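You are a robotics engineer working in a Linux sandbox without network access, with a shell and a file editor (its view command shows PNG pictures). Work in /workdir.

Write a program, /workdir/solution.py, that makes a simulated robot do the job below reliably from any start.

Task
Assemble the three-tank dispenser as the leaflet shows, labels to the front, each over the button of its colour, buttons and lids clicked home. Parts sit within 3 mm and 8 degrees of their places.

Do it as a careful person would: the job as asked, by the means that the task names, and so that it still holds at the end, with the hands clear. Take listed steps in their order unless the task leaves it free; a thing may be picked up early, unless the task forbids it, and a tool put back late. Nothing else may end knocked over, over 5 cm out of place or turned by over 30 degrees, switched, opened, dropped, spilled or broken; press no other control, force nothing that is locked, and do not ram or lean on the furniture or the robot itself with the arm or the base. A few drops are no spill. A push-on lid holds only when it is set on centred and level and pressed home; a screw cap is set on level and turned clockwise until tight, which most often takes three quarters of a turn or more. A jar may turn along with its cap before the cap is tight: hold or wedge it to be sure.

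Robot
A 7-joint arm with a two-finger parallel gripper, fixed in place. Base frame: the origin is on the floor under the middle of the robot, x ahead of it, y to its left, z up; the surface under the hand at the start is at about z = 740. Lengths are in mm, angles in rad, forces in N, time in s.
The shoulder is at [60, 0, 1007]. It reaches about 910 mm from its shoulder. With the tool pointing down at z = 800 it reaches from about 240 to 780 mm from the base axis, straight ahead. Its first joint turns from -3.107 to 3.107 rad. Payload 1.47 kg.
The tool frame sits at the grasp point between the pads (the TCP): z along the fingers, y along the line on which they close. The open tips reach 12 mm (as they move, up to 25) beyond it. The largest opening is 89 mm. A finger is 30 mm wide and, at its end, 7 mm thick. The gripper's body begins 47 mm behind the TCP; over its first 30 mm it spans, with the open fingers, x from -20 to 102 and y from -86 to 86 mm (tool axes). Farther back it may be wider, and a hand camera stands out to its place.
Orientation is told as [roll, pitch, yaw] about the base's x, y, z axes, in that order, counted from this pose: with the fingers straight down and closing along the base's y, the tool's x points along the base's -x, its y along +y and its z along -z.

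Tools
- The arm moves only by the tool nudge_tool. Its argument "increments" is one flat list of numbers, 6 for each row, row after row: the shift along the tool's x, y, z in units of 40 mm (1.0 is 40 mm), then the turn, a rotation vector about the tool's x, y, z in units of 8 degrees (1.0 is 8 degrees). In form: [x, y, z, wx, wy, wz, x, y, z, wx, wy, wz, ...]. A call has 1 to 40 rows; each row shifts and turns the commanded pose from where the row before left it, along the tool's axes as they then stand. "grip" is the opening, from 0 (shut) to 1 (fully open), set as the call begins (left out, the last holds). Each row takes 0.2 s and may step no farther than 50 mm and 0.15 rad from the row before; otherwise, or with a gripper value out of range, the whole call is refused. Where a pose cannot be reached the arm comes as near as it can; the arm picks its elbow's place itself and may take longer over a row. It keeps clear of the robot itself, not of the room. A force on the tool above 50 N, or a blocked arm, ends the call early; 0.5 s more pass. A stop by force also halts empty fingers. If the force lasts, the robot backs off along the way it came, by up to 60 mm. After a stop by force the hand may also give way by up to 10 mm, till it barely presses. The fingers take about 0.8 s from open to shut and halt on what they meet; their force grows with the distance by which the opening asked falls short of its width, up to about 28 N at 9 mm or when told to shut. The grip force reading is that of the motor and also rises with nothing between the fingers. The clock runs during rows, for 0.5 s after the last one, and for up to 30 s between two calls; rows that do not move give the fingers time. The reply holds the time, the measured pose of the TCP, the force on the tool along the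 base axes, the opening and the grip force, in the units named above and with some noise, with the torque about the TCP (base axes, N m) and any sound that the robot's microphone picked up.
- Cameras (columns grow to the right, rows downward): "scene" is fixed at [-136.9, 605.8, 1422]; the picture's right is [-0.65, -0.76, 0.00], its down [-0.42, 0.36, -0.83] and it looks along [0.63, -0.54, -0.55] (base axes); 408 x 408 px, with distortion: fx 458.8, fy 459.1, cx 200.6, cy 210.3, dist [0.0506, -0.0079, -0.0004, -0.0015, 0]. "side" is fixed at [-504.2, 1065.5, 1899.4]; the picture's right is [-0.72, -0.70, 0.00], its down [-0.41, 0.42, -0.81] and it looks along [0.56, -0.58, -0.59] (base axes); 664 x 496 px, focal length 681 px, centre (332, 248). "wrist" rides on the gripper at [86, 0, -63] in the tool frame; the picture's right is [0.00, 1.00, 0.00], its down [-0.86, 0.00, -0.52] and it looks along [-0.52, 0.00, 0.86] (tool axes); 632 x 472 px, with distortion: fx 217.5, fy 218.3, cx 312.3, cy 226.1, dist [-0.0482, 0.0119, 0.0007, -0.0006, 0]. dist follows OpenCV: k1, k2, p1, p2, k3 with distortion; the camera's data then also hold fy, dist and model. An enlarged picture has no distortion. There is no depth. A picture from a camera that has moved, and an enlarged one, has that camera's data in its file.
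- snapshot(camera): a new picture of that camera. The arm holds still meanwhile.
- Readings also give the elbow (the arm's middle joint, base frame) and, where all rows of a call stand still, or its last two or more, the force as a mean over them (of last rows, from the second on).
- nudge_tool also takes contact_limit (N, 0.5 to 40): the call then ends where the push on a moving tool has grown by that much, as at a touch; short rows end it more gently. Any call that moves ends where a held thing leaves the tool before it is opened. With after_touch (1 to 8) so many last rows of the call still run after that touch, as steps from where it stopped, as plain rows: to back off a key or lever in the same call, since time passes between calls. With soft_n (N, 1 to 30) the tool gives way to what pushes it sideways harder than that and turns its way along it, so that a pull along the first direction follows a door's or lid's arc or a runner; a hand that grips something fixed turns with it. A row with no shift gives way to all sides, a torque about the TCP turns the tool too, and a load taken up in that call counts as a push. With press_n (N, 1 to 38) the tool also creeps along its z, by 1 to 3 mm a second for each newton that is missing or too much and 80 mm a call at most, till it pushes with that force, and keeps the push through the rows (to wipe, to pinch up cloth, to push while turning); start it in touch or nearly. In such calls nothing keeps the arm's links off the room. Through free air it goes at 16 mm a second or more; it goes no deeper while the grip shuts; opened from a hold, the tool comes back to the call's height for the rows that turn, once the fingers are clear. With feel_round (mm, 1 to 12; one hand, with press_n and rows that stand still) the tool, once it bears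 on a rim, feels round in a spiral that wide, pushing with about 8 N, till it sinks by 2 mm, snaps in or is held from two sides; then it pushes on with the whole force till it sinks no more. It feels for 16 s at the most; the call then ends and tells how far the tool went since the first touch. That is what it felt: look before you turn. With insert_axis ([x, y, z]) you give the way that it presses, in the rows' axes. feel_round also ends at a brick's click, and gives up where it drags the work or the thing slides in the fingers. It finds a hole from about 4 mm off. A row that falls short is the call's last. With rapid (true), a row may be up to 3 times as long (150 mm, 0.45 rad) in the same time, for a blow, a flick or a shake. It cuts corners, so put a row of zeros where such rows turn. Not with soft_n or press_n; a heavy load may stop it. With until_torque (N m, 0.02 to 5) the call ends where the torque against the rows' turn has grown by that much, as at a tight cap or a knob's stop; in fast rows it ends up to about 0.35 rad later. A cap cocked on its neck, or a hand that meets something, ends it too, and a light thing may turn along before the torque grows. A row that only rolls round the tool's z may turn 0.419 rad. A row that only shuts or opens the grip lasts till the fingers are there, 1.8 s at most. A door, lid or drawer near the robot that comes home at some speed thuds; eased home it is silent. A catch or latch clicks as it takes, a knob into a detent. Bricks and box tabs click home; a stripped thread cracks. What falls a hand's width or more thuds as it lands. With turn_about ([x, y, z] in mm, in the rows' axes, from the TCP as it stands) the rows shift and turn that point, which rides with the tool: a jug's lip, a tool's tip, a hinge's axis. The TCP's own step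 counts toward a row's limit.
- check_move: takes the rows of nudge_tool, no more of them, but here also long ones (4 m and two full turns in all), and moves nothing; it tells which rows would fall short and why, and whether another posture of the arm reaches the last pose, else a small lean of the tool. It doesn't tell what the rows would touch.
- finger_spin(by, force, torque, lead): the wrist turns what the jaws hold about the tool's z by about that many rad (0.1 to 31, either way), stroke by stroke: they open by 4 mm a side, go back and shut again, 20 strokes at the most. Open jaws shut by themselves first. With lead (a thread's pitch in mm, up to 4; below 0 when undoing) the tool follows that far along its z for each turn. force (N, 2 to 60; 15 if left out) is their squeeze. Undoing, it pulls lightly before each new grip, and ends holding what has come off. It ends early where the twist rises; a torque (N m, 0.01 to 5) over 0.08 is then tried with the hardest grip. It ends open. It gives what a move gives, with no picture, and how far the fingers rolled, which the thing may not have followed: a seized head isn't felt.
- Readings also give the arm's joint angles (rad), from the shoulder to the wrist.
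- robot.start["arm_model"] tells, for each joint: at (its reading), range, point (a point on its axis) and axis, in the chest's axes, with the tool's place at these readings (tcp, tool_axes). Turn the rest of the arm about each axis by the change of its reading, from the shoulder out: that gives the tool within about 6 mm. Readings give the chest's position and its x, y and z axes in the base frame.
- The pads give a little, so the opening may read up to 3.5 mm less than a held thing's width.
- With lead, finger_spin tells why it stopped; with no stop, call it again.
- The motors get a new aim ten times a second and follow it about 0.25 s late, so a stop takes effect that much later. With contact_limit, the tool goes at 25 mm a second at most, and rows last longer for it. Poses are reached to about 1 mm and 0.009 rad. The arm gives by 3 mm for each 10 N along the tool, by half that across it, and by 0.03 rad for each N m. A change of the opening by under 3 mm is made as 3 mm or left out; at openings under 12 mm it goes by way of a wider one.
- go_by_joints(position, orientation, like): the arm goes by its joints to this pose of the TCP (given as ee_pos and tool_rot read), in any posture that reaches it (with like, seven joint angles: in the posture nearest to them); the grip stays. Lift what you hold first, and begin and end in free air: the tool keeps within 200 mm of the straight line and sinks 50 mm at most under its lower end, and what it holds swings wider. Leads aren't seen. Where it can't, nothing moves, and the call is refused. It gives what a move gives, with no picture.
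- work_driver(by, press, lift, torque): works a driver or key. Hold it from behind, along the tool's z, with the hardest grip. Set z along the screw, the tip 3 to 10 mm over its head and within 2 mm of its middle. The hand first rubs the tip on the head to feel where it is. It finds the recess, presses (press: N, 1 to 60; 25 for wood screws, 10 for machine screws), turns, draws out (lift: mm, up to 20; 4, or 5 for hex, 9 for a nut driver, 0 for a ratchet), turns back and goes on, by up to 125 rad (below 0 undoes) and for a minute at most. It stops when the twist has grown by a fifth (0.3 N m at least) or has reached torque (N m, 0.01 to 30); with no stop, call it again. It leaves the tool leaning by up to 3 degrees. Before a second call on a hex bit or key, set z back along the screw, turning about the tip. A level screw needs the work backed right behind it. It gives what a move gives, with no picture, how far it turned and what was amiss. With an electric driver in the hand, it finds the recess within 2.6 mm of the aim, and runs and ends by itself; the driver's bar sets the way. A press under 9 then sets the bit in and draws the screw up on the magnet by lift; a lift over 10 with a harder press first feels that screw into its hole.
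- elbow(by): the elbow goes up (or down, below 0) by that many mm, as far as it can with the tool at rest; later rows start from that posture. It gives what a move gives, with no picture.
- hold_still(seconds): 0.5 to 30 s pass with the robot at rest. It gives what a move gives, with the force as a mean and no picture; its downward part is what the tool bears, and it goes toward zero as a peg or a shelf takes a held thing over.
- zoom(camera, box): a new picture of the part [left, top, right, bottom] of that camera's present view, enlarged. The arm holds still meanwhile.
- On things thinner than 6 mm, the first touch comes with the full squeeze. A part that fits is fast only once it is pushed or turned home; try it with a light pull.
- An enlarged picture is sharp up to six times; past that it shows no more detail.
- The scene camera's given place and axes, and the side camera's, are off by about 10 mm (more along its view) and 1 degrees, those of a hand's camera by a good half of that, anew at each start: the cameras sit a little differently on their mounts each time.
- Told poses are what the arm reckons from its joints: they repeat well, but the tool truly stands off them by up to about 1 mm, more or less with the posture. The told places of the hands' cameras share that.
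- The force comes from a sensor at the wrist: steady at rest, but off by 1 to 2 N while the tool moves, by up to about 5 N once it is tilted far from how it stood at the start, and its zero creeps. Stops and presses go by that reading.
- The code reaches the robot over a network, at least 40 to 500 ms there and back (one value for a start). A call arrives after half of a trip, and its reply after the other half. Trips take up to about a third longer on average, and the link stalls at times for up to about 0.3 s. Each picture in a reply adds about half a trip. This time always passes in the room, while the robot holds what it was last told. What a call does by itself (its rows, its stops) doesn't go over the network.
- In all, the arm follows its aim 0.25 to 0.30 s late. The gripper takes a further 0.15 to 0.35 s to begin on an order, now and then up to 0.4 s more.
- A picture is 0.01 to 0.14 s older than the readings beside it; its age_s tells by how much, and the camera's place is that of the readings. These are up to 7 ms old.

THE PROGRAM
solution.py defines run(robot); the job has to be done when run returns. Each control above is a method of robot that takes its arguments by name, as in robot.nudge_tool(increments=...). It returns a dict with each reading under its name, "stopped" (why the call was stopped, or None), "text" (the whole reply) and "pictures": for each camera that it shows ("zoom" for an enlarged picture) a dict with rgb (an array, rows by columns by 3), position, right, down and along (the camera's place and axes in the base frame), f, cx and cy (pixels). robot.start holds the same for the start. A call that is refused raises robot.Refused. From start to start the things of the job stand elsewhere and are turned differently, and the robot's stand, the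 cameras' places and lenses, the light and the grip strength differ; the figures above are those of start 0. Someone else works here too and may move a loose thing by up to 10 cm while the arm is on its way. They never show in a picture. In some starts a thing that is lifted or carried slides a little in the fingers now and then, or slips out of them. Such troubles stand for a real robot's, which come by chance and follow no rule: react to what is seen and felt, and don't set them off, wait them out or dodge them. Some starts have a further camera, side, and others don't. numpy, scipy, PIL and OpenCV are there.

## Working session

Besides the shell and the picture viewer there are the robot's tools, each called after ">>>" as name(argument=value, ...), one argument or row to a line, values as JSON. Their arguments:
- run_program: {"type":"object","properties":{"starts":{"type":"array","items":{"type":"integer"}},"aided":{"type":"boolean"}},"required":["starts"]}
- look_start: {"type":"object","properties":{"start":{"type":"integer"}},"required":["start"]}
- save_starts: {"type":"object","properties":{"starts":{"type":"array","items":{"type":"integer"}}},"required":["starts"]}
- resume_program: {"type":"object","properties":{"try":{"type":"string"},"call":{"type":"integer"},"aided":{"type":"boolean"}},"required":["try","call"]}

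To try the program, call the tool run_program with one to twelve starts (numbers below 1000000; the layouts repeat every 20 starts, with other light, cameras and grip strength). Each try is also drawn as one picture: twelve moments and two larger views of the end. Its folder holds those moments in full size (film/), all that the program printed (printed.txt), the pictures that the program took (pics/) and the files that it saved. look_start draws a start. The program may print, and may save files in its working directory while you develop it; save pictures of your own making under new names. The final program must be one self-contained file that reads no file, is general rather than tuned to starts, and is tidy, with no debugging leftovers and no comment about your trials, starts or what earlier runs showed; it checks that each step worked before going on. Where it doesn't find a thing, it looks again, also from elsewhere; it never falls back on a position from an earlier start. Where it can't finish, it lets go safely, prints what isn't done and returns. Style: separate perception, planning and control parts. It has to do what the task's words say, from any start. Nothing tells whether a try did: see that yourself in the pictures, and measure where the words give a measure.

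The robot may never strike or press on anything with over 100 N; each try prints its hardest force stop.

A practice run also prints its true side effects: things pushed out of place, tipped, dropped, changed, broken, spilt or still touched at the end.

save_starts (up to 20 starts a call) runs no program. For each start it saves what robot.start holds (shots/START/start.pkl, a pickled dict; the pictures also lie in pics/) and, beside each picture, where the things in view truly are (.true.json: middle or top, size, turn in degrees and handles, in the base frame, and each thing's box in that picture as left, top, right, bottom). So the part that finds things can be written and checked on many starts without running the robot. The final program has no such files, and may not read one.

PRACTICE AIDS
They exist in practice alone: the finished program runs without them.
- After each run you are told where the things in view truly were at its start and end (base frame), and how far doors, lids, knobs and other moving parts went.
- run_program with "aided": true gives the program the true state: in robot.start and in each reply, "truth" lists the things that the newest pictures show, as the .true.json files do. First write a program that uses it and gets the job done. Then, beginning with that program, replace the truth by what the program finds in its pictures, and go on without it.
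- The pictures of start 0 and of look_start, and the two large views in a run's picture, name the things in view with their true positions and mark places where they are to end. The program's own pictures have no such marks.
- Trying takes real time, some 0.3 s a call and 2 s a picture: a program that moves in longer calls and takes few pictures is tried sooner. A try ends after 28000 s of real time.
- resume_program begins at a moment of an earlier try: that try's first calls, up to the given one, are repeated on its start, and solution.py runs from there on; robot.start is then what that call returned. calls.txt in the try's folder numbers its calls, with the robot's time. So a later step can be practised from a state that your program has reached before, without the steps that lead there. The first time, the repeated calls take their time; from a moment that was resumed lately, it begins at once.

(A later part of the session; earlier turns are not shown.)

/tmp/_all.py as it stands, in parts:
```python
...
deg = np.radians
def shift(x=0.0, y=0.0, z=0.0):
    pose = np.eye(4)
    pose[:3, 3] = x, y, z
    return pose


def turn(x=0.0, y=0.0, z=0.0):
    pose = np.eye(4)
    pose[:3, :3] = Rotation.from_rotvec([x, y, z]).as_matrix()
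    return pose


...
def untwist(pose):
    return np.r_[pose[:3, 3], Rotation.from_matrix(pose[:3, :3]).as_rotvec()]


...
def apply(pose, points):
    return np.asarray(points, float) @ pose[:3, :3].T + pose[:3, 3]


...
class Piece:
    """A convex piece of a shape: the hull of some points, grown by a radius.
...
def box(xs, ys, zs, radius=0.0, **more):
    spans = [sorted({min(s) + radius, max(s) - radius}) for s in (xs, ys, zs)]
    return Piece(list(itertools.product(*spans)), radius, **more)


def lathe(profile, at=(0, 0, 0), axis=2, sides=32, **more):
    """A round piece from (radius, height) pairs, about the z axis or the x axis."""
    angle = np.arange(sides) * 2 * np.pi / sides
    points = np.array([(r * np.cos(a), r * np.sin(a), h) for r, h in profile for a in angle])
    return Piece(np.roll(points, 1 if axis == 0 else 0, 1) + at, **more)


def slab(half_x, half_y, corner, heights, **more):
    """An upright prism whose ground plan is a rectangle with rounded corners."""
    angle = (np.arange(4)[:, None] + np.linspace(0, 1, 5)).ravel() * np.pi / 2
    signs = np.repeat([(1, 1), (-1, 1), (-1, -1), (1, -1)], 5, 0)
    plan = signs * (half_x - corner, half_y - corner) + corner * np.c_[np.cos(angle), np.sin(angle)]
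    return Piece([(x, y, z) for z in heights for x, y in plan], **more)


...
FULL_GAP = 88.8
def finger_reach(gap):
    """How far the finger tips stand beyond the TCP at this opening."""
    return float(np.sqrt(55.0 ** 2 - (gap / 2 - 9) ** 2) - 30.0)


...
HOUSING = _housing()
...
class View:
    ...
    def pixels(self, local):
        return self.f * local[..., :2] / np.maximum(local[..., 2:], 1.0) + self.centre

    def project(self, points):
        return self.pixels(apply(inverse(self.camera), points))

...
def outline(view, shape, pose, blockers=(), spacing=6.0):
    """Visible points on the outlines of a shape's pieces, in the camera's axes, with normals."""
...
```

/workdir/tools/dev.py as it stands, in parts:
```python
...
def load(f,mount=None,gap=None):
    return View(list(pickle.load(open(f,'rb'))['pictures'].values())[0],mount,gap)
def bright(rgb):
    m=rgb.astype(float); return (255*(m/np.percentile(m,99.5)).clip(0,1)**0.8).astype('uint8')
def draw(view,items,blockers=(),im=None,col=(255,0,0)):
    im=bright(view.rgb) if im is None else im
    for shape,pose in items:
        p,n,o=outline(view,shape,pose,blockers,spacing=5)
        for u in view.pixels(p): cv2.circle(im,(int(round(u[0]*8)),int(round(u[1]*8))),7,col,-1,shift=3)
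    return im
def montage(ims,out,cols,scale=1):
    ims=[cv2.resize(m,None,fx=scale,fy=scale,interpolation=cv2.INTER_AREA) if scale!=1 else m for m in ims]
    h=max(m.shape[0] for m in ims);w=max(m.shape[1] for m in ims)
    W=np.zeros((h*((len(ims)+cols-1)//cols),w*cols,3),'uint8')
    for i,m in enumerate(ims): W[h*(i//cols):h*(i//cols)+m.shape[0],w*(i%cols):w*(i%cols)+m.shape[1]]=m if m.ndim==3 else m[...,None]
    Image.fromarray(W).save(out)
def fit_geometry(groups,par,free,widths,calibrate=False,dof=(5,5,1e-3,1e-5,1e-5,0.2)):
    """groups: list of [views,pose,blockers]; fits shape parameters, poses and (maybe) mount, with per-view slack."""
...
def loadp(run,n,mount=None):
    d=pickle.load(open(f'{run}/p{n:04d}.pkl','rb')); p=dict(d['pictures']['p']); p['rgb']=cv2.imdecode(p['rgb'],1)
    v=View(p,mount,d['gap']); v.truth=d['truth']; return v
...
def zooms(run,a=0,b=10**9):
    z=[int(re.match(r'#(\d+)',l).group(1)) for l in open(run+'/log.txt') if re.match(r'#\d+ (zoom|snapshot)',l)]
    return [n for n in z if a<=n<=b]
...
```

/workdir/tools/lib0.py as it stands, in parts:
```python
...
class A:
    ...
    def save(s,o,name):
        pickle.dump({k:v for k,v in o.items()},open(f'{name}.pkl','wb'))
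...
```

View /workdir/view/a.png

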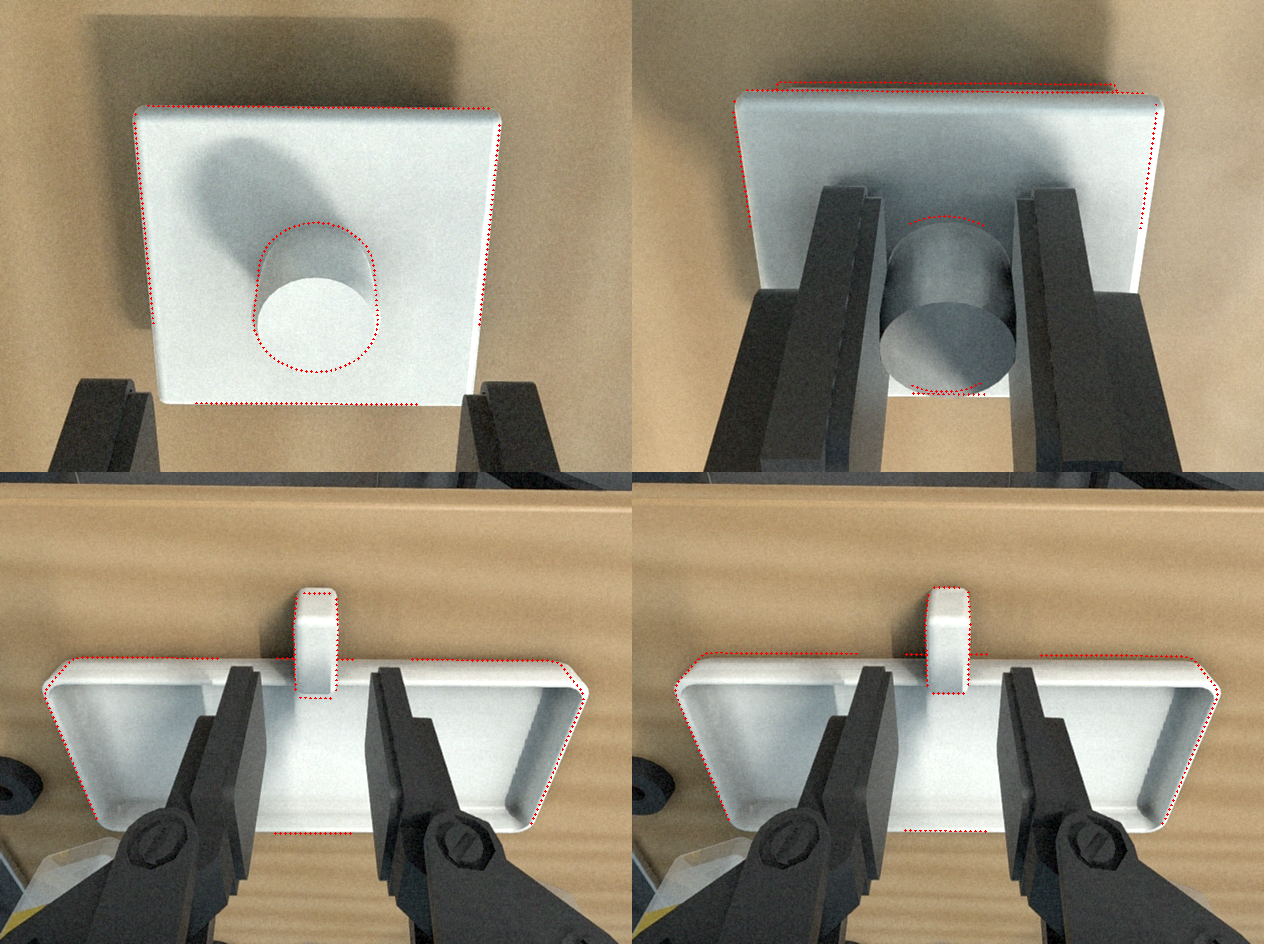

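```bash
cd /workdir && cat tools/g2.py; ls runs; ls runs/014_start0 | head -20; cat tools/x2.py; python3 - <<'E'
import json
d=json.load(open('/workdir/shots/0/pics/000_scene.true.json')) if False else None
import glob
f=sorted(glob.glob('/workdir/shots/0/**/*.true.json',recursive=True)); print(f)
for t in json.load(open(f[0]))if isinstance(json.load(open(f[0])),list) else json.load(open(f[0])).get('things',[]): print({k:v for k,v in t.items() if k not in('box',)})
E
```

```text
exec(open('/workdir/tools/dev.py').read())
def G_(p,n): return type('G',(),{k[len(n)+1:]:v for k,v in p.items() if k.startswith(n+'_')})
def H(p):
    g=G_(p,'H'); s=[box((g.pf,g.pb),(-g.pw,g.pw),(0,g.pt)),
      box((g.sf,g.wf),(-g.w,g.w),(g.sb,g.st)),box((g.sf,g.wf),(-g.w,g.w),(g.st,g.st)),
      box((g.wf,g.wb),(-g.w,g.w),(g.pt,g.wt),1.0)]
    for k in (-1,1):
        s+=[box((g.sf,g.wf),(k*g.wi,k*g.w),(g.pt,g.sb)),box((g.rf,g.wf),(k*g.ri,k*g.ro),(g.pt,g.rt),0.8)]
    for k in (-1,0,1):
        s+=[lathe([(g.hr,g.st)],(0,k*g.pitch,0)),lathe([(g.cr,g.cf),(g.cr,g.sf)],(0,k*g.pitch,g.cz),0),lathe([(g.cr,g.cf)],(0,k*g.pitch,g.cz),0),lathe([(g.ci,g.cf)],(0,k*g.pitch,g.cz),0)]
    return s
def valve(p):
    g=G_(p,'valve'); return [lathe([(g.br-g.bc,0),(g.br,g.bc),(g.br,g.f0)]),lathe([(g.fr,g.f0),(g.fr,g.f1-g.fc),(g.fr-g.fc,g.f1)]),lathe([(g.sr,g.f1),(g.sr,g.top-g.sc),(g.sr-g.sc,g.top)])]
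def ring(p):
    g=G_(p,'ring'); return [lathe([(g.r,0),(g.r,g.h)]),lathe([(g.r,g.h)]),lathe([(g.i,g.iz)])]
def lid(p):
    g=G_(p,'lid'); return [box((-g.p,g.p),(-g.p,g.p),(0,g.z0)),box((-g.w,g.w),(-g.w,g.w),(g.z0,g.z1),g.r),lathe([(g.k,g.z1),(g.k,g.top-1),(g.k-1,g.top)])]
def button(p):
    g=G_(p,'button'); return [box((-g.l,g.l),(-g.w,g.w),(0,g.h),g.r),lathe([(g.s,g.l),(g.s,g.e-g.c),(g.s-g.c,g.e)],(0,0,g.h/2),0)]
def tank(p):
    g=G_(p,'tank'); return [slab(g.w,g.w,g.r,(0,g.h),drawn=True),slab(g.w,g.w,g.r,(g.h,)),box((-g.w-.1,-g.w-.1),(-g.lw,g.lw),(g.l0,g.l1))]
def tray(p):
    g=G_(p,'tray'); return [slab(g.x,g.y,g.r,(0,g.h)),box((g.hf,-g.x),(-g.hw,g.hw),(g.h0,g.h1),1.5)]
P=dict(H=dict(pf=-84.6,pb=45.4,pw=140,pt=4,sf=-22,wf=26.5,wb=36,w=122,sb=70,st=98,wt=148,wi=112,rf=-49.3,ri=101.3,ro=112,rt=12,hr=12.3,pitch=80,cr=12.5,cf=-36,cz=84,ci=8.7),
 valve=dict(br=12,bc=1,f0=30,fr=18,f1=42,fc=.8,sr=6,sc=1.5,top=60),ring=dict(r=16,h=8,i=6.4,iz=7),lid=dict(p=22.5,z0=9,z1=13,w=25.5,r=1.2,k=8.5,top=25),
 button=dict(l=10,w=13,h=26,r=3.5,s=7,e=22,c=1.2),tank=dict(w=25,r=4,h=90,lw=20,l0=29,l1=60),tray=dict(x=45,y=100,r=8,h=16,hf=-75,hw=7,h0=1,h1=24))
par={f'{a}_{k}':v for a,d in P.items() for k,v in d.items()}
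mount=np.load('tools/mount1.npy')
L=lambda n:[load(f,mount) for f in sorted(glob.glob(f'runs/007_start0/{n}z*.pkl'))]
def at(x,y,yaw,back=0): return shift(x,y,740)@turn(z=deg(yaw))@shift(back)
G=[[[load(f'runs/006_start0/hz{i}.pkl',mount) for i in range(10)]+[load(f'runs/007_start0/{n}.pkl',mount) for n in('valve0','valve1','valve2','ring1','ring2','tanky0','tanky1','tanky2','tanky3','lid1','lid2')],at(550.8,-55.6,-.1),H],
 [L('valve')[:3],at(444,-61,0),valve],[L('ring')[:3],at(433,106,0),ring],[L('lid'),at(385,-176,-136),lid],[L('button'),at(422,-248,-13,-6),button],[L('tank'),at(541,374,-31),tank],[L('tanky'),at(508,134,25),tank],[L('tray'),at(389,252,0,15),tray]]
fixed='H_pitch H_pw valve_fr valve_top ring_r ring_h lid_w lid_top button_w button_h tank_w tank_h tray_y tray_h1'.split()
par=fit_geometry(G,par,[],[1.5,1,1,.7],True)
par=fit_geometry(G,par,[k for k in par if k not in fixed],[1,1,1,.7,.7,.5,.5,.4,.4,.3,.3,.3,.3],True)
print(untwist(mount)*[1,1,1,57.3,57.3,57.3]); np.save('tools/mount1.npy',mount)
montage([draw(v,[(g[2](par),g[1])]) for g in G[1:] for v in g[0][1:3]]+[draw(G[-1][0][3],[(tray(par),G[-1][1])]),draw(G[4][0][3],[(button(par),G[4][1])])],'view/a.png',4,.75)
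002_start1
003_start0
004_start0
005_start0
006_start0
007_start0
008_start11
008_start6
008_start7
009_start10
010_start0
011_start0
012_start0
013_start1
013_start12
013_start7
013_start9
014_start0
cal.pkl
calls.txt
film
film.png
log.txt
p0002.pkl
p0003.pkl
p0005.pkl
p0006.pkl
p0008.pkl
p0009.pkl
p0011.pkl
p0012.pkl
p0015.pkl
p0016.pkl
p0018.pkl
p0019.pkl
p0021.pkl
p0022.pkl
p0024.pkl
def run(robot):
    robot=Spy(robot); w=Worker(robot); t0=_time.time()
    views=w.find_fixtures(); LOG('table',w.scene.table.low,w.scene.table.high,'H',w.scene.housing[:3,3],'L',w.scene.leaflet[:3,3],_time.time()-t0)
    LOG('MARK back'); views+=w.overhead(w.back_row())
    LOG('MARK calib'); f=w.calibrate(views); LOG('fit',f.pose[:3,3],np.degrees(heading(f.pose)),f.match,f.spread,'mount',untwist(w.camera.mount)*[1,1,1,57,57,57],_time.time()-t0)
    _pickle.dump((w.camera.mount,w.scene.housing,w.scene.leaflet),open('cal.pkl','wb'))
['/workdir/shots/0/pics/000_scene.true.json', '/workdir/shots/0/pics/000_side.true.json', '/workdir/shots/0/pics/000_wrist.true.json']
{'name': 'drip tray', 'centre': [389.0, 252.0, 752.0], 'size': [200.0, 120.0, 24.0], 'yaw': -90.0, 'tilt': 0, 'foot_top_z': [740.0, 764.0]}
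{'name': 'valve', 'centre': [565.0, -281.0, 770.0], 'size': [36.0, 36.0, 60.0], 'yaw': -42.0, 'tilt': 0, 'foot_top_z': [740.0, 800.0]}
{'name': 'seal ring', 'centre': [609.0, 182.0, 744.0], 'size': [32.0, 32.0, 8.0], 'yaw': -131.0, 'tilt': 0, 'foot_top_z': [740.0, 748.0]}
{'name': 'green label tank', 'centre': [624.0, 259.0, 785.0], 'size': [50.0, 50.0, 90.0], 'yaw': -110.0, 'tilt': 0, 'foot_top_z': [740.0, 830.0]}
{'name': 'valve', 'centre': [444.0, -61.0, 770.0], 'size': [36.0, 36.0, 60.0], 'yaw': -110.0, 'tilt': 0, 'foot_top_z': [740.0, 800.0]}
{'name': 'seal ring', 'centre': [650.0, 98.0, 744.0], 'size': [32.0, 32.0, 8.0], 'yaw': -12.0, 'tilt': 0, 'foot_top_z': [740.0, 748.0]}
{'name': 'yellow label tank', 'centre': [508.0, 134.0, 785.0], 'size': [50.0, 50.0, 90.0], 'yaw': -65.0, 'tilt': 0, 'foot_top_z': [740.0, 830.0]}
{'name': 'valve', 'centre': [359.0, -106.0, 770.0], 'size': [36.0, 36.0, 60.0], 'yaw': 175.0, 'tilt': 0, 'foot_top_z': [740.0, 800.0]}
{'name': 'seal ring', 'centre': [433.0, 106.0, 744.0], 'size': [32.0, 32.0, 8.0], 'yaw': 165.0, 'tilt': 0, 'foot_top_z': [740.0, 748.0]}
{'name': 'pink label tank', 'centre': [541.0, 374.0, 785.0], 'size': [50.0, 50.0, 90.0], 'yaw': -121.0, 'tilt': 0, 'foot_top_z': [740.0, 830.0]}
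{'name': 'green push button', 'centre': [387.0, -326.0, 753.0], 'size': [26.0, 26.0, 32.0], 'yaw': -69.0, 'tilt': 90, 'foot_top_z': [740.0, 766.0]}
{'name': 'tank lid', 'centre': [385.0, -176.0, 752.0], 'size': [51.0, 51.0, 25.0], 'yaw': -136.0, 'tilt': 0, 'foot_top_z': [740.0, 765.0]}
{'name': 'yellow push button', 'centre': [443.0, -314.0, 753.0], 'size': [26.0, 26.0, 32.0], 'yaw': -86.0, 'tilt': 90, 'foot_top_z': [740.0, 766.0]}
{'name': 'tank lid', 'centre': [492.0, -243.0, 752.0], 'size': [51.0, 51.0, 25.0], 'yaw': -107.0, 'tilt': 0, 'foot_top_z': [740.0, 765.0]}
{'name': 'pink push button', 'centre': [422.0, -248.0, 753.0], 'size': [26.0, 26.0, 32.0], 'yaw': -103.0, 'tilt': 90, 'foot_top_z': [740.0, 766.0]}
{'name': 'tank lid', 'centre': [439.0, -430.0, 752.0], 'size': [51.0, 51.0, 25.0], 'yaw': 105.0, 'tilt': 0, 'foot_top_z': [740.0, 765.0]}
```

```bash
cd /workdir && grep -A1 -E '^#[0-9]+ zoom' runs/014_start0/log.txt | grep -B1 -E '^  (seen|gripped|hold|placed)' | grep -v '^--' | paste - - | awk '{print $1,$7}' | tr '\n' ';'; echo; grep -E '^(PICK|ASIDE)' runs/014_start0/log.txt | cut -c1-50 | tr '\n' ';'; cat > tools/v1.py <<'E'
exec(open('/workdir/tools/dev.py').read())
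r='runs/014_start0'; m,H,L=pickle.load(open(r+'/cal.pkl','rb'))
ims=[bright(load(f).rgb) for f in sorted(glob.glob('runs/007_start0/lid*z*.pkl'))[:3]+sorted(glob.glob('runs/007_start0/tray*z*.pkl'))[:3]]
montage(ims,'view/a.png',3,0.8)
E
python3 tools/v1.py
```

```text
#43 seen;#47 gripped;#50 hold;#60 seen;#64 gripped;#68 hold;#78 seen;#114 seen;#118 gripped;#123 hold;#134 placed;#140 seen;#144 gripped;#150 hold;#162 placed;#168 seen;#172 gripped;#178 hold;#195 placed;#201 seen;#205 gripped;#211 hold;#227 placed;#234 seen;#238 gripped;#244 hold;#255 placed;#262 seen;#266 gripped;#272 hold;#283 placed;#289 seen;#293 gripped;#299 hold;#313 placed;#320 seen;#357 seen;#361 gripped;#367 hold;#382 placed;#388 seen;#425 seen;#462 seen;#499 seen;#536 seen;#573 seen;#610 seen;#614 gripped;#620 hold;#631 placed;#637 seen;#641 gripped;#647 hold;#661 placed;
PICK lid [ 386.5  -176.96  740.34] cost 0.0 gap 31;ASIDE lid [ 534.78 -374.36  740.34];PICK valve [444.88 -61.36 740.34] cost 0.0 gap 26 ;ASIDE valve [670.65 -59.73 740.34];PICK tray [405.43 253.2  740.34] cost 0.0 gap 28 [;PICK tray [406.65 253.78 740.34] cost 0.0 gap 28 [;PICK button [ 382.2  -329.13  740.34] cost 0.0 gap;PICK button [ 438.11 -315.13  740.34] cost 0.0 gap;PICK button [ 417.14 -247.25  740.34] cost 0.21 ga;PICK valve [671.44 -60.82 740.34] cost 0.0 gap 26 ;PICK valve [ 565.89 -282.45  740.34] cost 0.0 gap ;PICK valve [ 359.76 -106.05  740.34] cost 0.1 gap ;PICK ring [651.89  97.5  740.34] cost 0.0 gap 46 [;PICK ring [611.34 181.8  740.34] cost 0.11 gap 46 ;PICK ring [434.69 105.36 740.34] cost 0.17 gap 46 ;PICK ring [434.57 105.66 740.34] cost 0.17 gap 46 ;PICK ring [434.41 105.76 740.34] cost 0.17 gap 46 ;PICK ring [434.64 106.13 740.34] cost 0.17 gap 46 ;PICK ring [434.7  105.46 740.34] cost 0.17 gap 46 ;PICK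 ring [434.67 105.44 740.34] cost 0.17 gap 46 ;PICK tank [625.69 260.08 740.34] cost 0.0 gap 64 [;PICK lid [ 535.25 -375.69  740.34] cost 0.0 gap 31;
```

View /workdir/view/a.png

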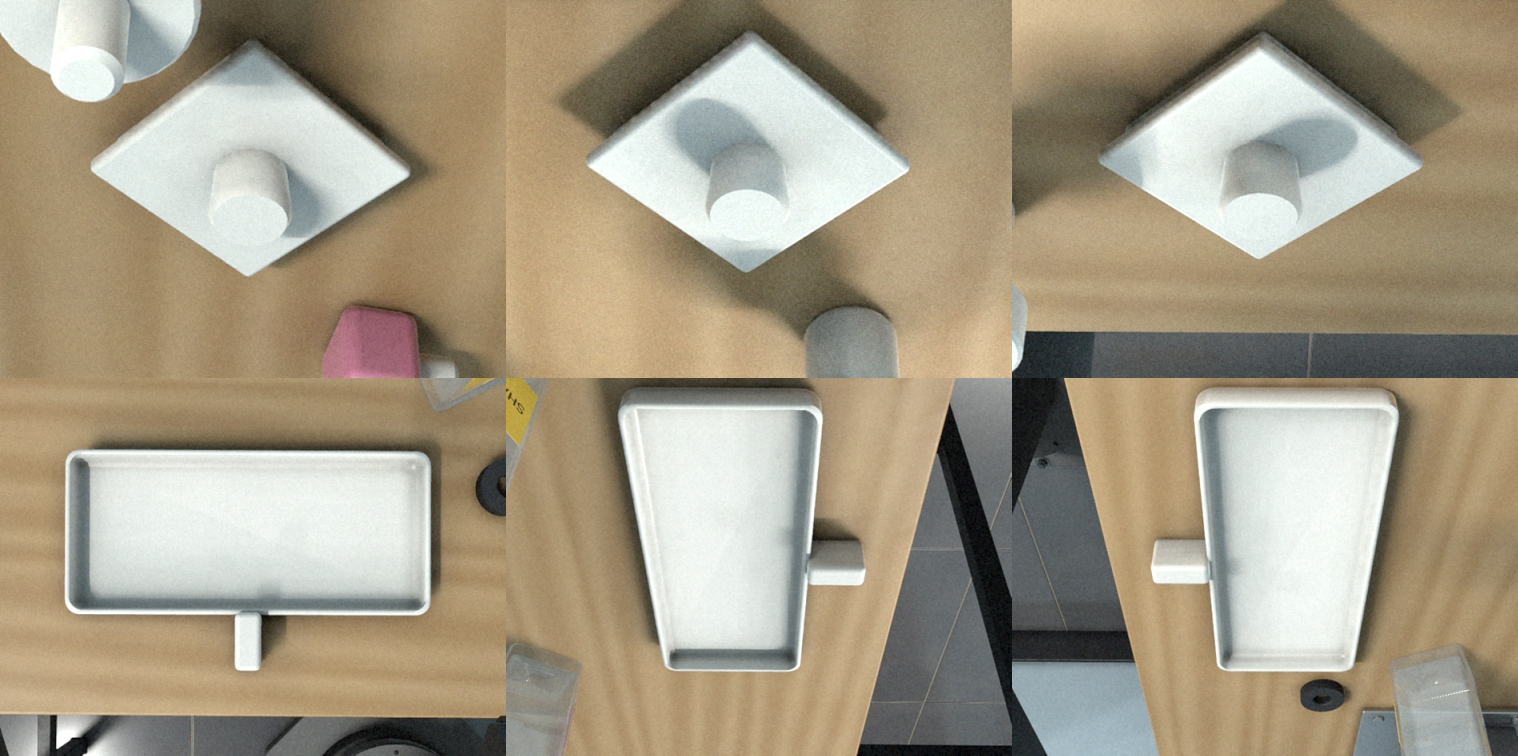

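```bash
cd /workdir && cat > tools/g3.py <<'E'
exec(open('/workdir/tools/dev.py').read())
def G_(p,n): return type('G',(),{k[len(n)+1:]:v for k,v in p.items() if k.startswith(n+'_')})
def H(p): return HOUSING
def valve(p):
    g=G_(p,'valve'); return [lathe([(g.br-g.bc,0),(g.br,g.bc),(g.br,g.f0)]),lathe([(g.fr,g.f0),(g.fr,g.f1-g.fc),(g.fr-g.fc,g.f1)]),lathe([(g.sr,g.f1),(g.sr,g.top-g.sc),(g.sr-g.sc,g.top)]),lathe([(g.sr-g.sc,g.top)])]
def ring(p):
    g=G_(p,'ring'); return [lathe([(g.r,0),(g.r,g.h)]),lathe([(g.r,g.h)]),lathe([(g.i,g.h)])]
def lid(p):
    g=G_(p,'lid'); return [box((-g.p,g.p),(-g.p,g.p),(0,g.z0)),box((-g.w,g.w),(-g.w,g.w),(g.z0,g.z1),g.r),lathe([(g.k,g.z1),(g.k,g.top-g.c),(g.t,g.top)]),lathe([(g.t,g.top)])]
def button(p):
    g=G_(p,'button'); return [box((-g.l,g.l),(-g.w,g.w),(0,g.h),g.r),lathe([(g.s,g.l),(g.s,g.e-g.c),(g.s-g.c,g.e)],(0,0,g.h/2),0)]
def tank(p):
    g=G_(p,'tank'); return [Piece([*slab(g.w-g.f,g.w-g.f,g.r*.6,(0,)).points,*slab(g.w,g.w,g.r,(g.f,g.h)).points]),slab(g.w,g.w,g.r,(g.h,)),box((-g.w-.1,-g.w-.1),(-g.lw,g.lw),(g.l0,g.l1))]
def tray(p):
    g=G_(p,'tray'); return [Piece([*slab(g.x-g.f,g.y-g.f,g.r*.6,(0,)).points,*slab(g.x,g.y,g.r,(g.f,g.h)).points]),box((g.hf,g.hb),(-g.hw,g.hw),(g.h0,g.h1),g.hr),slab(g.x-g.t,g.y-g.t,g.r-g.t,(g.h,))]
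P=dict(valve=dict(br=12,bc=1.5,f0=30,fr=18,f1=42,fc=.8,sr=6,sc=1.3,top=60),ring=dict(r=16,h=8,i=6.9),lid=dict(p=21.5,z0=7,z1=11,w=25.5,r=1.4,k=8.7,c=1.5,t=7.7,top=25),
 button=dict(l=10,w=13,h=26,r=3.9,s=7,e=22,c=1.5),tank=dict(w=25,r=4.5,f=1,h=90,lw=20,l0=28.4,l1=61.6),tray=dict(x=45,y=100,r=8,f=2,t=2,h=16,hf=-75,hb=-45,hw=7,h0=.7,h1=24,hr=1.5))
par={f'{a}_{k}':v for a,d in P.items() for k,v in d.items()}
r='runs/014_start0'; mount,HH,_=pickle.load(open(r+'/cal.pkl','rb')); print(untwist(mount)*[1,1,1,57.3,57.3,57.3])
L=lambda n:[load(f,mount) for f in sorted(glob.glob(f'runs/007_start0/{n}z*.pkl'))]
Z=lambda *n:[loadp(r,k,mount) for k in n]
def at(x,y,yaw,back=0): return shift(x,y,740.2)@turn(z=deg(yaw))@shift(back)
G=[[[load(f'runs/006_start0/hz{i}.pkl',mount) for i in range(10)]+[load(f'runs/007_start0/{n}.pkl',mount) for n in('valve0','valve1','valve2','ring1','ring2','tanky0','tanky1','tanky2','tanky3','lid1','lid2')],at(550.8,-55.6,-.1),H],
 [L('valve')[:3]+Z(60,64),at(445,-61,0),valve],[L('ring')[:3]+Z(388,425),at(434,106,0),ring],[L('lid')+Z(43,47),at(386,-176.5,-136),lid],[Z(637,641),at(534.7,-374.2,90),lid],[L('button')+Z(201,205),at(423,-248,-13,-6),button],[L('tank'),at(542,374,-31),tank],[L('tanky'),at(509,134,25),tank],[Z(610,614),at(625.4,259.6,-20),tank],[L('tray')+Z(78,114,118),at(390,252.5,0,15),tray],
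 [Z(262,266),at(565.2,-281.4,0),valve],[Z(357),at(609.5,182,0),ring],[Z(140,144),at(382.8,-328.7,21),button]]
fixed='valve_fr valve_top ring_r ring_h lid_w lid_top button_w button_h tank_w tank_h tray_y tray_h1'.split()
par=fit_geometry(G,par,[],[1.5,1,1,.7],True)
par=fit_geometry(G,par,[k for k in par if k not in fixed],[1,1,1,.7,.7,.5,.5,.4,.4,.3,.3,.3,.3],True)
print(untwist(mount)*[1,1,1,57.3,57.3,57.3])
montage([draw(G[i][0][j],[(G[i][2](par),G[i][1])]) for i,j in ((4,0),(4,1),(9,-2),(9,-1),(8,1),(10,1))],'view/a.png',3,.8)
E
python3 tools/g3.py
```

```text
[ 1.6   5.34  4.98  0.27  0.23 -0.34]
match 0.82 
 view slack rms [0.14 0.14 0.22 0.32 0.29 0.24]
 pose H [550.8  -55.59 740.2 ] [-0.   -0.   -0.11]
 pose valve [444.89 -61.51 740.2 ] [-0.   -0.    3.12]
 pose ring [433.47 105.82 740.2 ] [-0.   -0.   -0.64]
 pose lid [ 386.15 -177.14  740.2 ] [  -0.      0.   -135.78]
 pose lid [ 534.54 -375.28  740.2 ] [ 0.   -0.   90.13]
 pose button [ 416.95 -247.12  740.2 ] [ -0.   -0.  -13.2]
 pose tank [542.26 374.99 740.2 ] [  0.     0.   -31.14]
 pose tank [509.06 134.35 740.2 ] [-0.   -0.   25.31]
 pose tank [624.88 259.68 740.2 ] [ -0.    -0.   -19.94]
 pose tray [404.91 253.11 740.2 ] [-0.   -0.    0.25]
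 pose valve [ 565.49 -281.78  740.2 ] [-0.   -0.   -0.36]
 pose ring [610.12 181.54 740.2 ] [ 0.   -0.   -0.28]
 pose button [ 382.24 -329.05  740.2 ] [ 0.   -0.   21.55]
match 0.73 valve_br=12.10(0.05) valve_bc=1.71(0.15) valve_f0=29.65(0.10) valve_f1=41.67(0.14) valve_fc=0.63(0.14) valve_sr=5.95(0.03) valve_sc=1.35(0.05) ring_i=6.45(0.02) lid_p=21.20(0.05) lid_z0=6.39(0.12) lid_z1=11.14(0.11) lid_r=1.56(0.15) lid_k=8.26(0.04) lid_c=0.22(0.34) lid_t=8.10(0.04) button_l=9.94(0.03) button_r=3.92(0.08) button_s=7.06(0.04) button_e=22.10(0.09) button_c=1.51(0.13) tank_r=4.66(0.07) tank_f=2.47(0.11) tank_lw=20.19(0.06) tank_l0=29.71(0.14) tank_l1=62.33(0.09) tray_x=43.94(0.04) tray_r=4.75(0.24) tray_f=1.17(0.19) tray_t=0.19(0.04) tray_h=15.78(0.15) tray_hf=-76.30(0.17) tray_hb=-44.97(0.20) tray_hw=7.18(0.08) tray_h0=-0.05(0.42) tray_hr=3.13(0.44)
 view slack rms [0.12 0.14 0.26 0.4  0.35 0.23]
 pose H [550.76 -55.55 740.2 ] [-0.   -0.   -0.11]
 pose valve [444.86 -61.5  740.2 ] [-0.   -0.    3.47]
 pose ring [433.35 105.99 740.2 ] [-0. -0. -1.]
 pose lid [ 385.91 -177.11  740.2 ] [   0.     -0.   -135.75]
 pose lid [ 534.47 -375.14  740.2 ] [-0.   -0.   90.16]
 pose button [ 416.84 -246.89  740.2 ] [ -0.    -0.   -13.32]
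 pose tank [541.65 374.52 740.2 ] [  0.    -0.   -31.31]
 pose tank [508.84 134.28 740.2 ] [ 0.   -0.   25.34]
 pose tank [624.45 259.86 740.2 ] [ -0.    -0.   -19.97]
 pose tray [405.6  252.76 740.2 ] [ 0.   -0.    0.17]
 pose valve [ 565.45 -281.76  740.2 ] [-0.   -0.   -1.56]
 pose ring [610.21 181.44 740.2 ] [ 0.    0.   -0.04]
 pose button [ 382.15 -329.03  740.2 ] [ 0.   -0.   21.55]
[ 1.45  4.21  5.44  0.11  0.23 -0.37]
```

View /workdir/view/a.png

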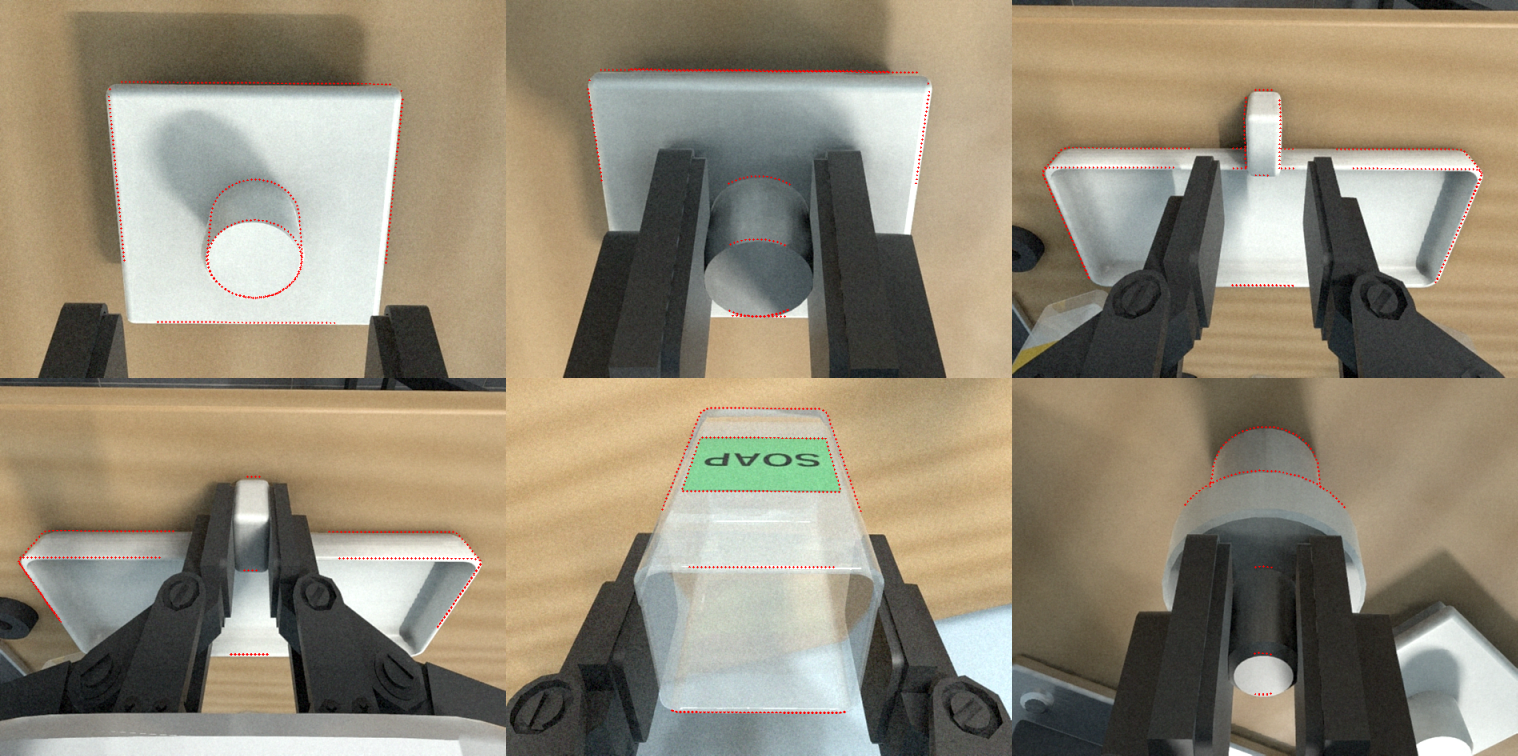

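```bash
cd /workdir && cat > tools/v1.py <<'E'
exec(open('/workdir/tools/dev.py').read())
r='runs/014_start0'
def crop(n,a,b,c,d,k,lo=1,hi=99.5):
    m=cv2.GaussianBlur(loadp(r,n).rgb[b:d,a:c].astype('float32'),(0,0),0.7); l,h=np.percentile(m,[lo,hi]); return cv2.resize((255*((m-l)/(h-l)).clip(0,1)).astype('uint8'),None,fx=k,fy=k,interpolation=cv2.INTER_CUBIC)
ims=[crop(637,220,200,420,400,2.5),crop(647,200,220,420,420,2.3),crop(647,110,110,310,310,2.5),crop(118,0,160,200,360,2.5),crop(118,215,100,415,300,2.5),crop(123,0,100,400,400,1.25)]
montage(ims,'view/a.png',3,1)
E
python3 tools/v1.py
```

```text
(no output)
```

View /workdir/view/a.png

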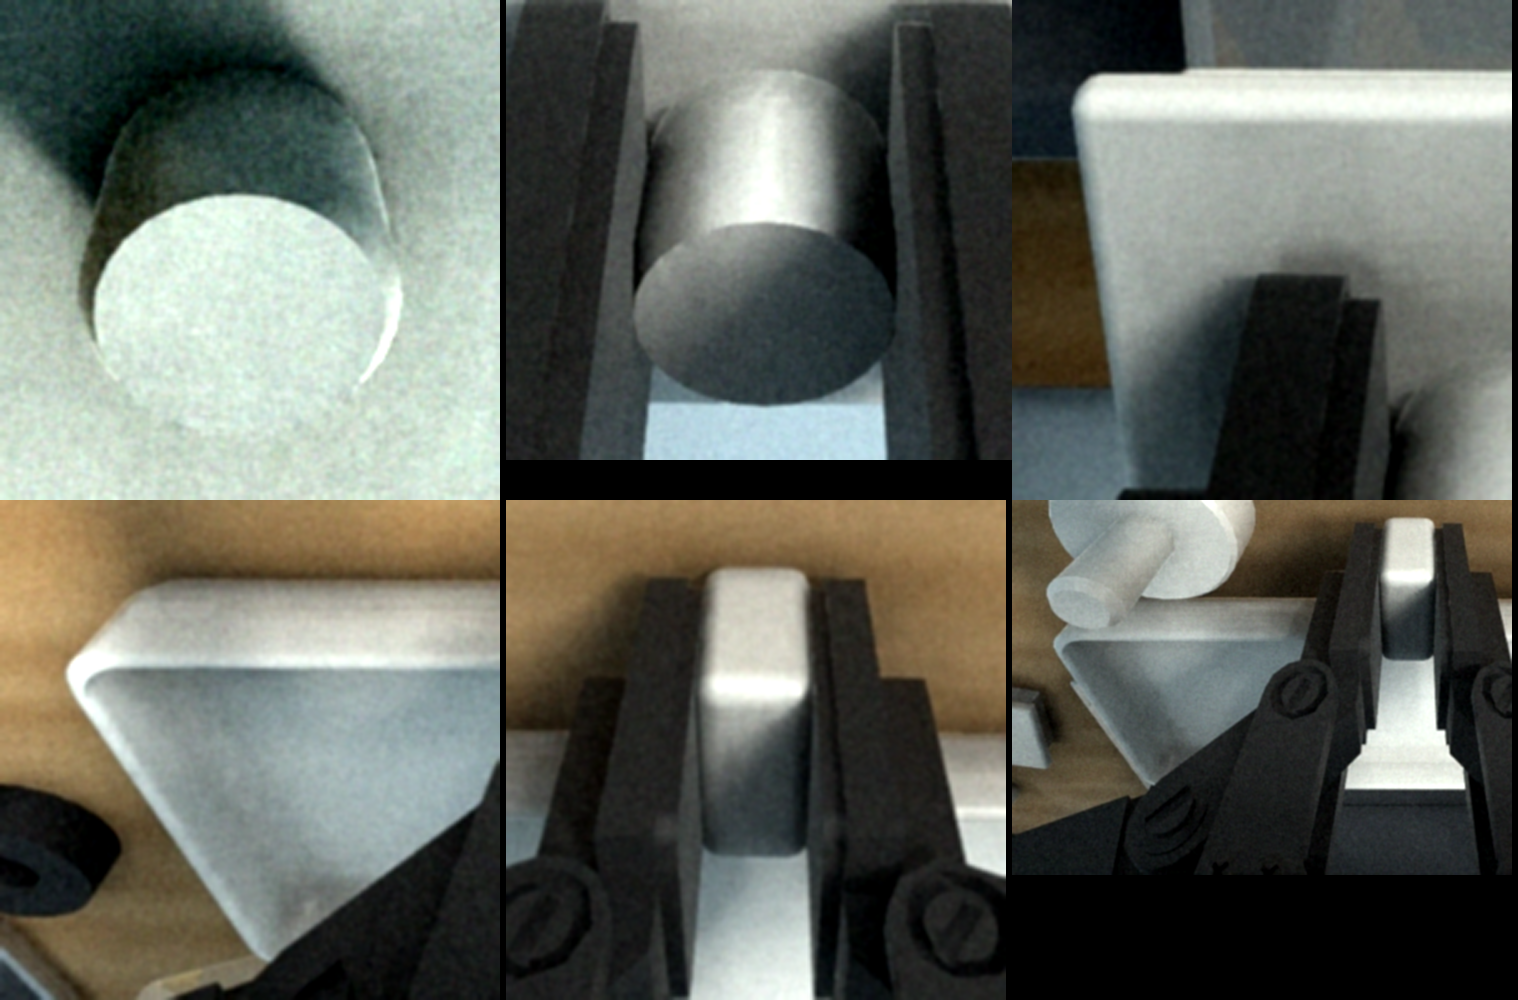

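```bash
cd /workdir && python3 - <<'E'
s=open('tools/g3.py').read()
s=s.replace("lathe([(g.k,g.z1),(g.k,g.top-g.c),(g.t,g.top)])","lathe([(g.b,g.z1),(g.k,g.top-g.c),(g.t,g.top)])").replace("p=21.5,z0=7,z1=11,w=25.5,r=1.4,k=8.7,c=1.5,t=7.7","p=21.2,z0=7,z1=11,w=25.5,r=1.5,b=8.2,k=9,c=3,t=8.1")
s=s.replace("tray=dict(x=45,y=100,r=8,f=2,t=2,h=16,hf=-75,hb=-45,hw=7,h0=.7,h1=24,hr=1.5)","tray=dict(x=45,y=100,r=7,f=3.5,t=2.2,h=16,hf=-75,hb=-44,hw=7,h0=0,h1=24,hr=2.5)")
s=s.replace("Piece([*slab(g.x-g.f,g.y-g.f,g.r*.6,(0,)).points,*slab(g.x,g.y,g.r,(g.f,g.h)).points])","Piece([*slab(g.x-g.f,g.y-g.f,g.r*.6,(0,)).points,*slab(g.x,g.y,g.r,(g.f,g.h-g.d)).points])").replace("t=2.2,","t=2.2,d=.5,")
s=s.replace("tray_y tray_h1","tray_y tray_h1 tray_x tray_hf tray_h0 lid_k tray_h lid_z0").replace("[1,1,1,.7,.7,.5,.5,.4,.4,.3,.3,.3,.3]","[.5,.5,.5,.4,.4,.3,.3,.3,.3,.25,.25,.25]").replace("[1.5,1,1,.7]","[1.5,1,1,.7,.5,.5]")
s=s.replace("(HH,_)","").replace("ring=dict(r=16,h=8,i=6.9)","ring=dict(r=16,h=8,i=6.5)").replace("f=1,h=90,lw=20,l0=28.4,l1=61.6","f=2.4,h=90,lw=20,l0=29.5,l1=62.3")
s+="\nnp.save('tools/mount2.npy',mount)\n"
open('tools/g3.py','w').write(s)
E
python3 tools/g3.py | grep -v '^ pose' ; sed -n 1,60p runs/014_start0/log.txt | grep -E '^#(3[0-9]|40) ' | cut -c1-200
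```

```text
[ 1.6   5.34  4.98  0.27  0.23 -0.34]
match 0.78 
 view slack rms [0.14 0.15 0.23 0.35 0.33 0.22]
match 0.71 valve_br=12.09(0.04) valve_bc=1.73(0.13) valve_f0=29.68(0.09) valve_f1=41.71(0.13) valve_fc=0.66(0.13) valve_sr=5.95(0.03) valve_sc=1.37(0.04) ring_i=6.24(0.02) lid_p=21.20(0.04) lid_z1=10.61(0.09) lid_r=0.74(0.09) lid_b=7.83(0.05) lid_c=3.34(0.39) lid_t=8.11(0.03) button_l=9.94(0.03) button_r=4.00(0.08) button_s=7.05(0.04) button_e=22.09(0.09) button_c=1.49(0.12) tank_r=4.65(0.07) tank_f=2.50(0.10) tank_lw=20.25(0.06) tank_l0=29.54(0.14) tank_l1=62.36(0.09) tray_r=8.97(0.18) tray_f=4.32(0.09) tray_t=2.71(0.04) tray_d=-0.09(0.08) tray_hb=-43.32(0.25) tray_hw=7.19(0.07) tray_hr=3.10(0.28)
 view slack rms [0.13 0.13 0.22 0.41 0.36 0.24]
[ 1.46  4.23  5.5   0.11  0.23 -0.39]
#30 go_by posit=[497.54, -92.81, 1010.28] orien=[0.0, 0.09, -0.01] like=[-1.8, -0.4, 1.4, 1.92, 0.36, 1.39, 2.64] -> 46.2 [497.6, -92.6, 1010.1] [0.1, 4.9, -0.4] F [0.1, 0.3, -0.1] M [-0.03, 0.01, 0.0
#31 zoom [226, 135, 467, 314]
#32 go_by posit=[444.9, -2.46, 988.13] orien=[-0.0, -0.21, -0.01] like=[-0.92, -0.67, 0.77, 2.45, 0.57, 1.05, 2.68] -> 48.9 [444.9, -1.9, 988.1] [-0.1, -11.9, -0.5] F [-0.2, 0.1, -0.4] M [-0.01, -0.04
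#33 zoom [162, 133, 391, 304]
#34 nudge incre=[0.0, 0.0, 0.0, 0.0, 0.0, 0.0, 1] grip=0.0 -> 53.0 [444.6, -2.7, 988.3] [-0.1, -11.9, -0.5] F [-0.05, 0.07, -0.36] M [0.02, -0.01, 0.0] gap 0.0 22.9 J [-0.91, -0.66, 0.77, 2.45, 0.56, 
#35 go_by posit=[551.17, -15.45, 954.26] orien=[0.0, -0.0, -0.01] like=[-1.87, -0.6, 1.59, 1.94, 0.63, 1.25, 2.66] -> 55.2 [551.1, -15.4, 954.3] [-0.1, -0.1, -0.1] F [-0.3, -0.2, -0.1] M [0.03, -0.06,
#36 nudge incre=[0.0, -0.0, 104.6, 0.0, 0.0, 0.0, 27] conta=5.0 -> 61.1 [550.2, -15.2, 862.6] [-0.1, -0.1, -0.1] F [-0.3, 0.5, 0.7] M [-0.01, -0.01, 0.01] gap 0.0 22.7 J [-1.97, -0.7, 1.78, 2.06, 0.8,
#37 nudge incre=[0.0, 0.0, 2.0, 0.0, 0.0, 0.0, 3] -> 62.5 [550.9, -15.8, 862.6] [-0.1, -0.1, -0.1] F [-2.23, 0.71, 4.4] M [0.0, 0.05, 0.01] gap 0.0 23.1 J [-1.97, -0.7, 1.78, 2.06, 0.8, 1.07, 2.56] 
#38 nudge incre=[-0.1, -0.2, -91.7, 0.0, 0.0, 0.0, 4] -> 64.2 [550.4, -16.0, 952.4] [-0.1, -0.2, -0.1] F [-0.3, -0.1, 0.0] M [0.01, -0.06, 0.0] gap 0.0 23.3 J [-1.86, -0.63, 1.58, 1.95, 0.67, 1.26, 2.
#39 nudge incre=[0.0, 0.0, 0.0, 0.0, 0.0, 0.0, 1] grip=0.35 -> 84.0 [550.6, -15.9, 951.9] [-0.1, -0.1, -0.1] F [-0.15, -0.02, -0.13] M [0.02, -0.03, 0.0] gap 32.0 0.0 J [-1.86, -0.63, 1.58, 1.95, 0.67
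#40 go_by posit=[386.5, -176.96, 894.89] orien=[-0.0, -0.0, 2.34] like=[-0.5, -0.23, -0.0, 2.51, 0.0, 0.87, 0.3] -> 87.7 [386.3, -177.2, 895.3] [0.1, 0.1, 134.2] F [-0.2, 0.1, -0.1] M [-0.01, -0.02, 0
```

View /workdir/view/a.png

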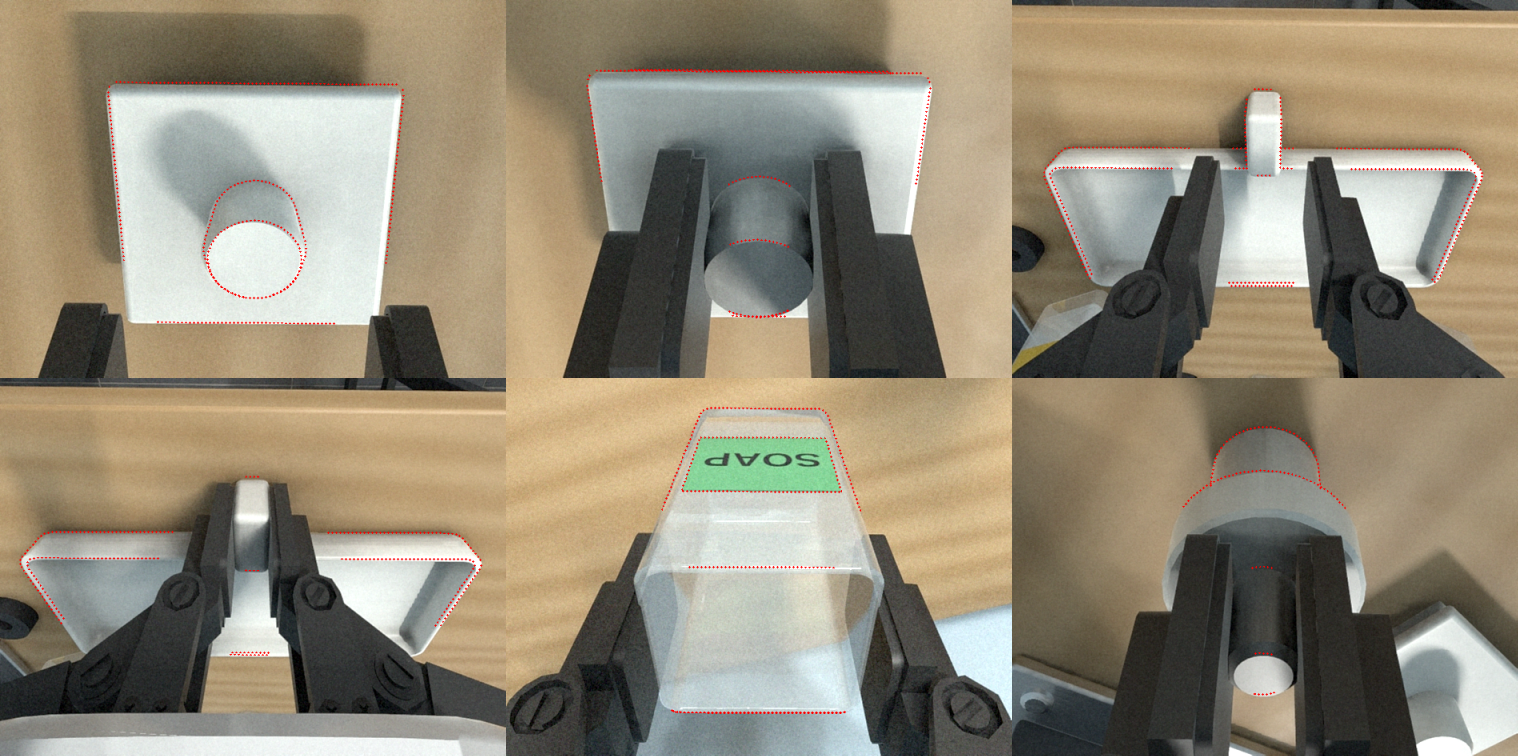

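```bash
cd /workdir && cat > tools/g4.py <<'E'
exec(open('/workdir/tools/dev.py').read())
r='runs/014_start0'; m=np.load('tools/mount2.npy')
V=[loadp(r,n,m) for n in zooms(r)[:16]]
print([v.gap for v in V])
def tips(a=2.0,b=6.5,t=0.0,x=15,l=22):
    h=FULL_GAP/2; tip=finger_reach(FULL_GAP)+t
    return [box((-x,x),(s*(h+a),s*(h+b)),(tip-l,tip)) for s in(-1,1)]
ims=[]
for v in V[2:6]:
    v.valid[:]=1
    u=v.project(apply(v.tool,[(15,s*47,5) for s in(-1,1)])); u=u[np.argmin(abs(u[:,0]-316))].astype(int)
    im=(255*(v.rgb/140.).clip(0,1)**.6).astype('uint8'); k=4
    x0,y0=u[0]-50,min(u[1]-45,472-130); big=cv2.resize(im[y0:y0+130,x0:x0+100],None,fx=k,fy=k,interpolation=cv2.INTER_CUBIC)
    p,n,o=outline(v,tips(),v.tool,spacing=2)
    for q in (v.pixels(p)-(x0,y0)+.5)*k-.5: cv2.circle(big,(int(q[0]),int(q[1])),1,(255,0,0),-1)
    ims.append(big)
montage(ims,'view/a.png',4,1)
E
python3 tools/g4.py
```

```text
[88.8, 88.8, 88.8, 88.8, 88.8, 88.8, 88.8, 88.8, 88.8, 88.8, 88.8, 88.8, 88.8, 88.8, 88.8, 88.8]
```

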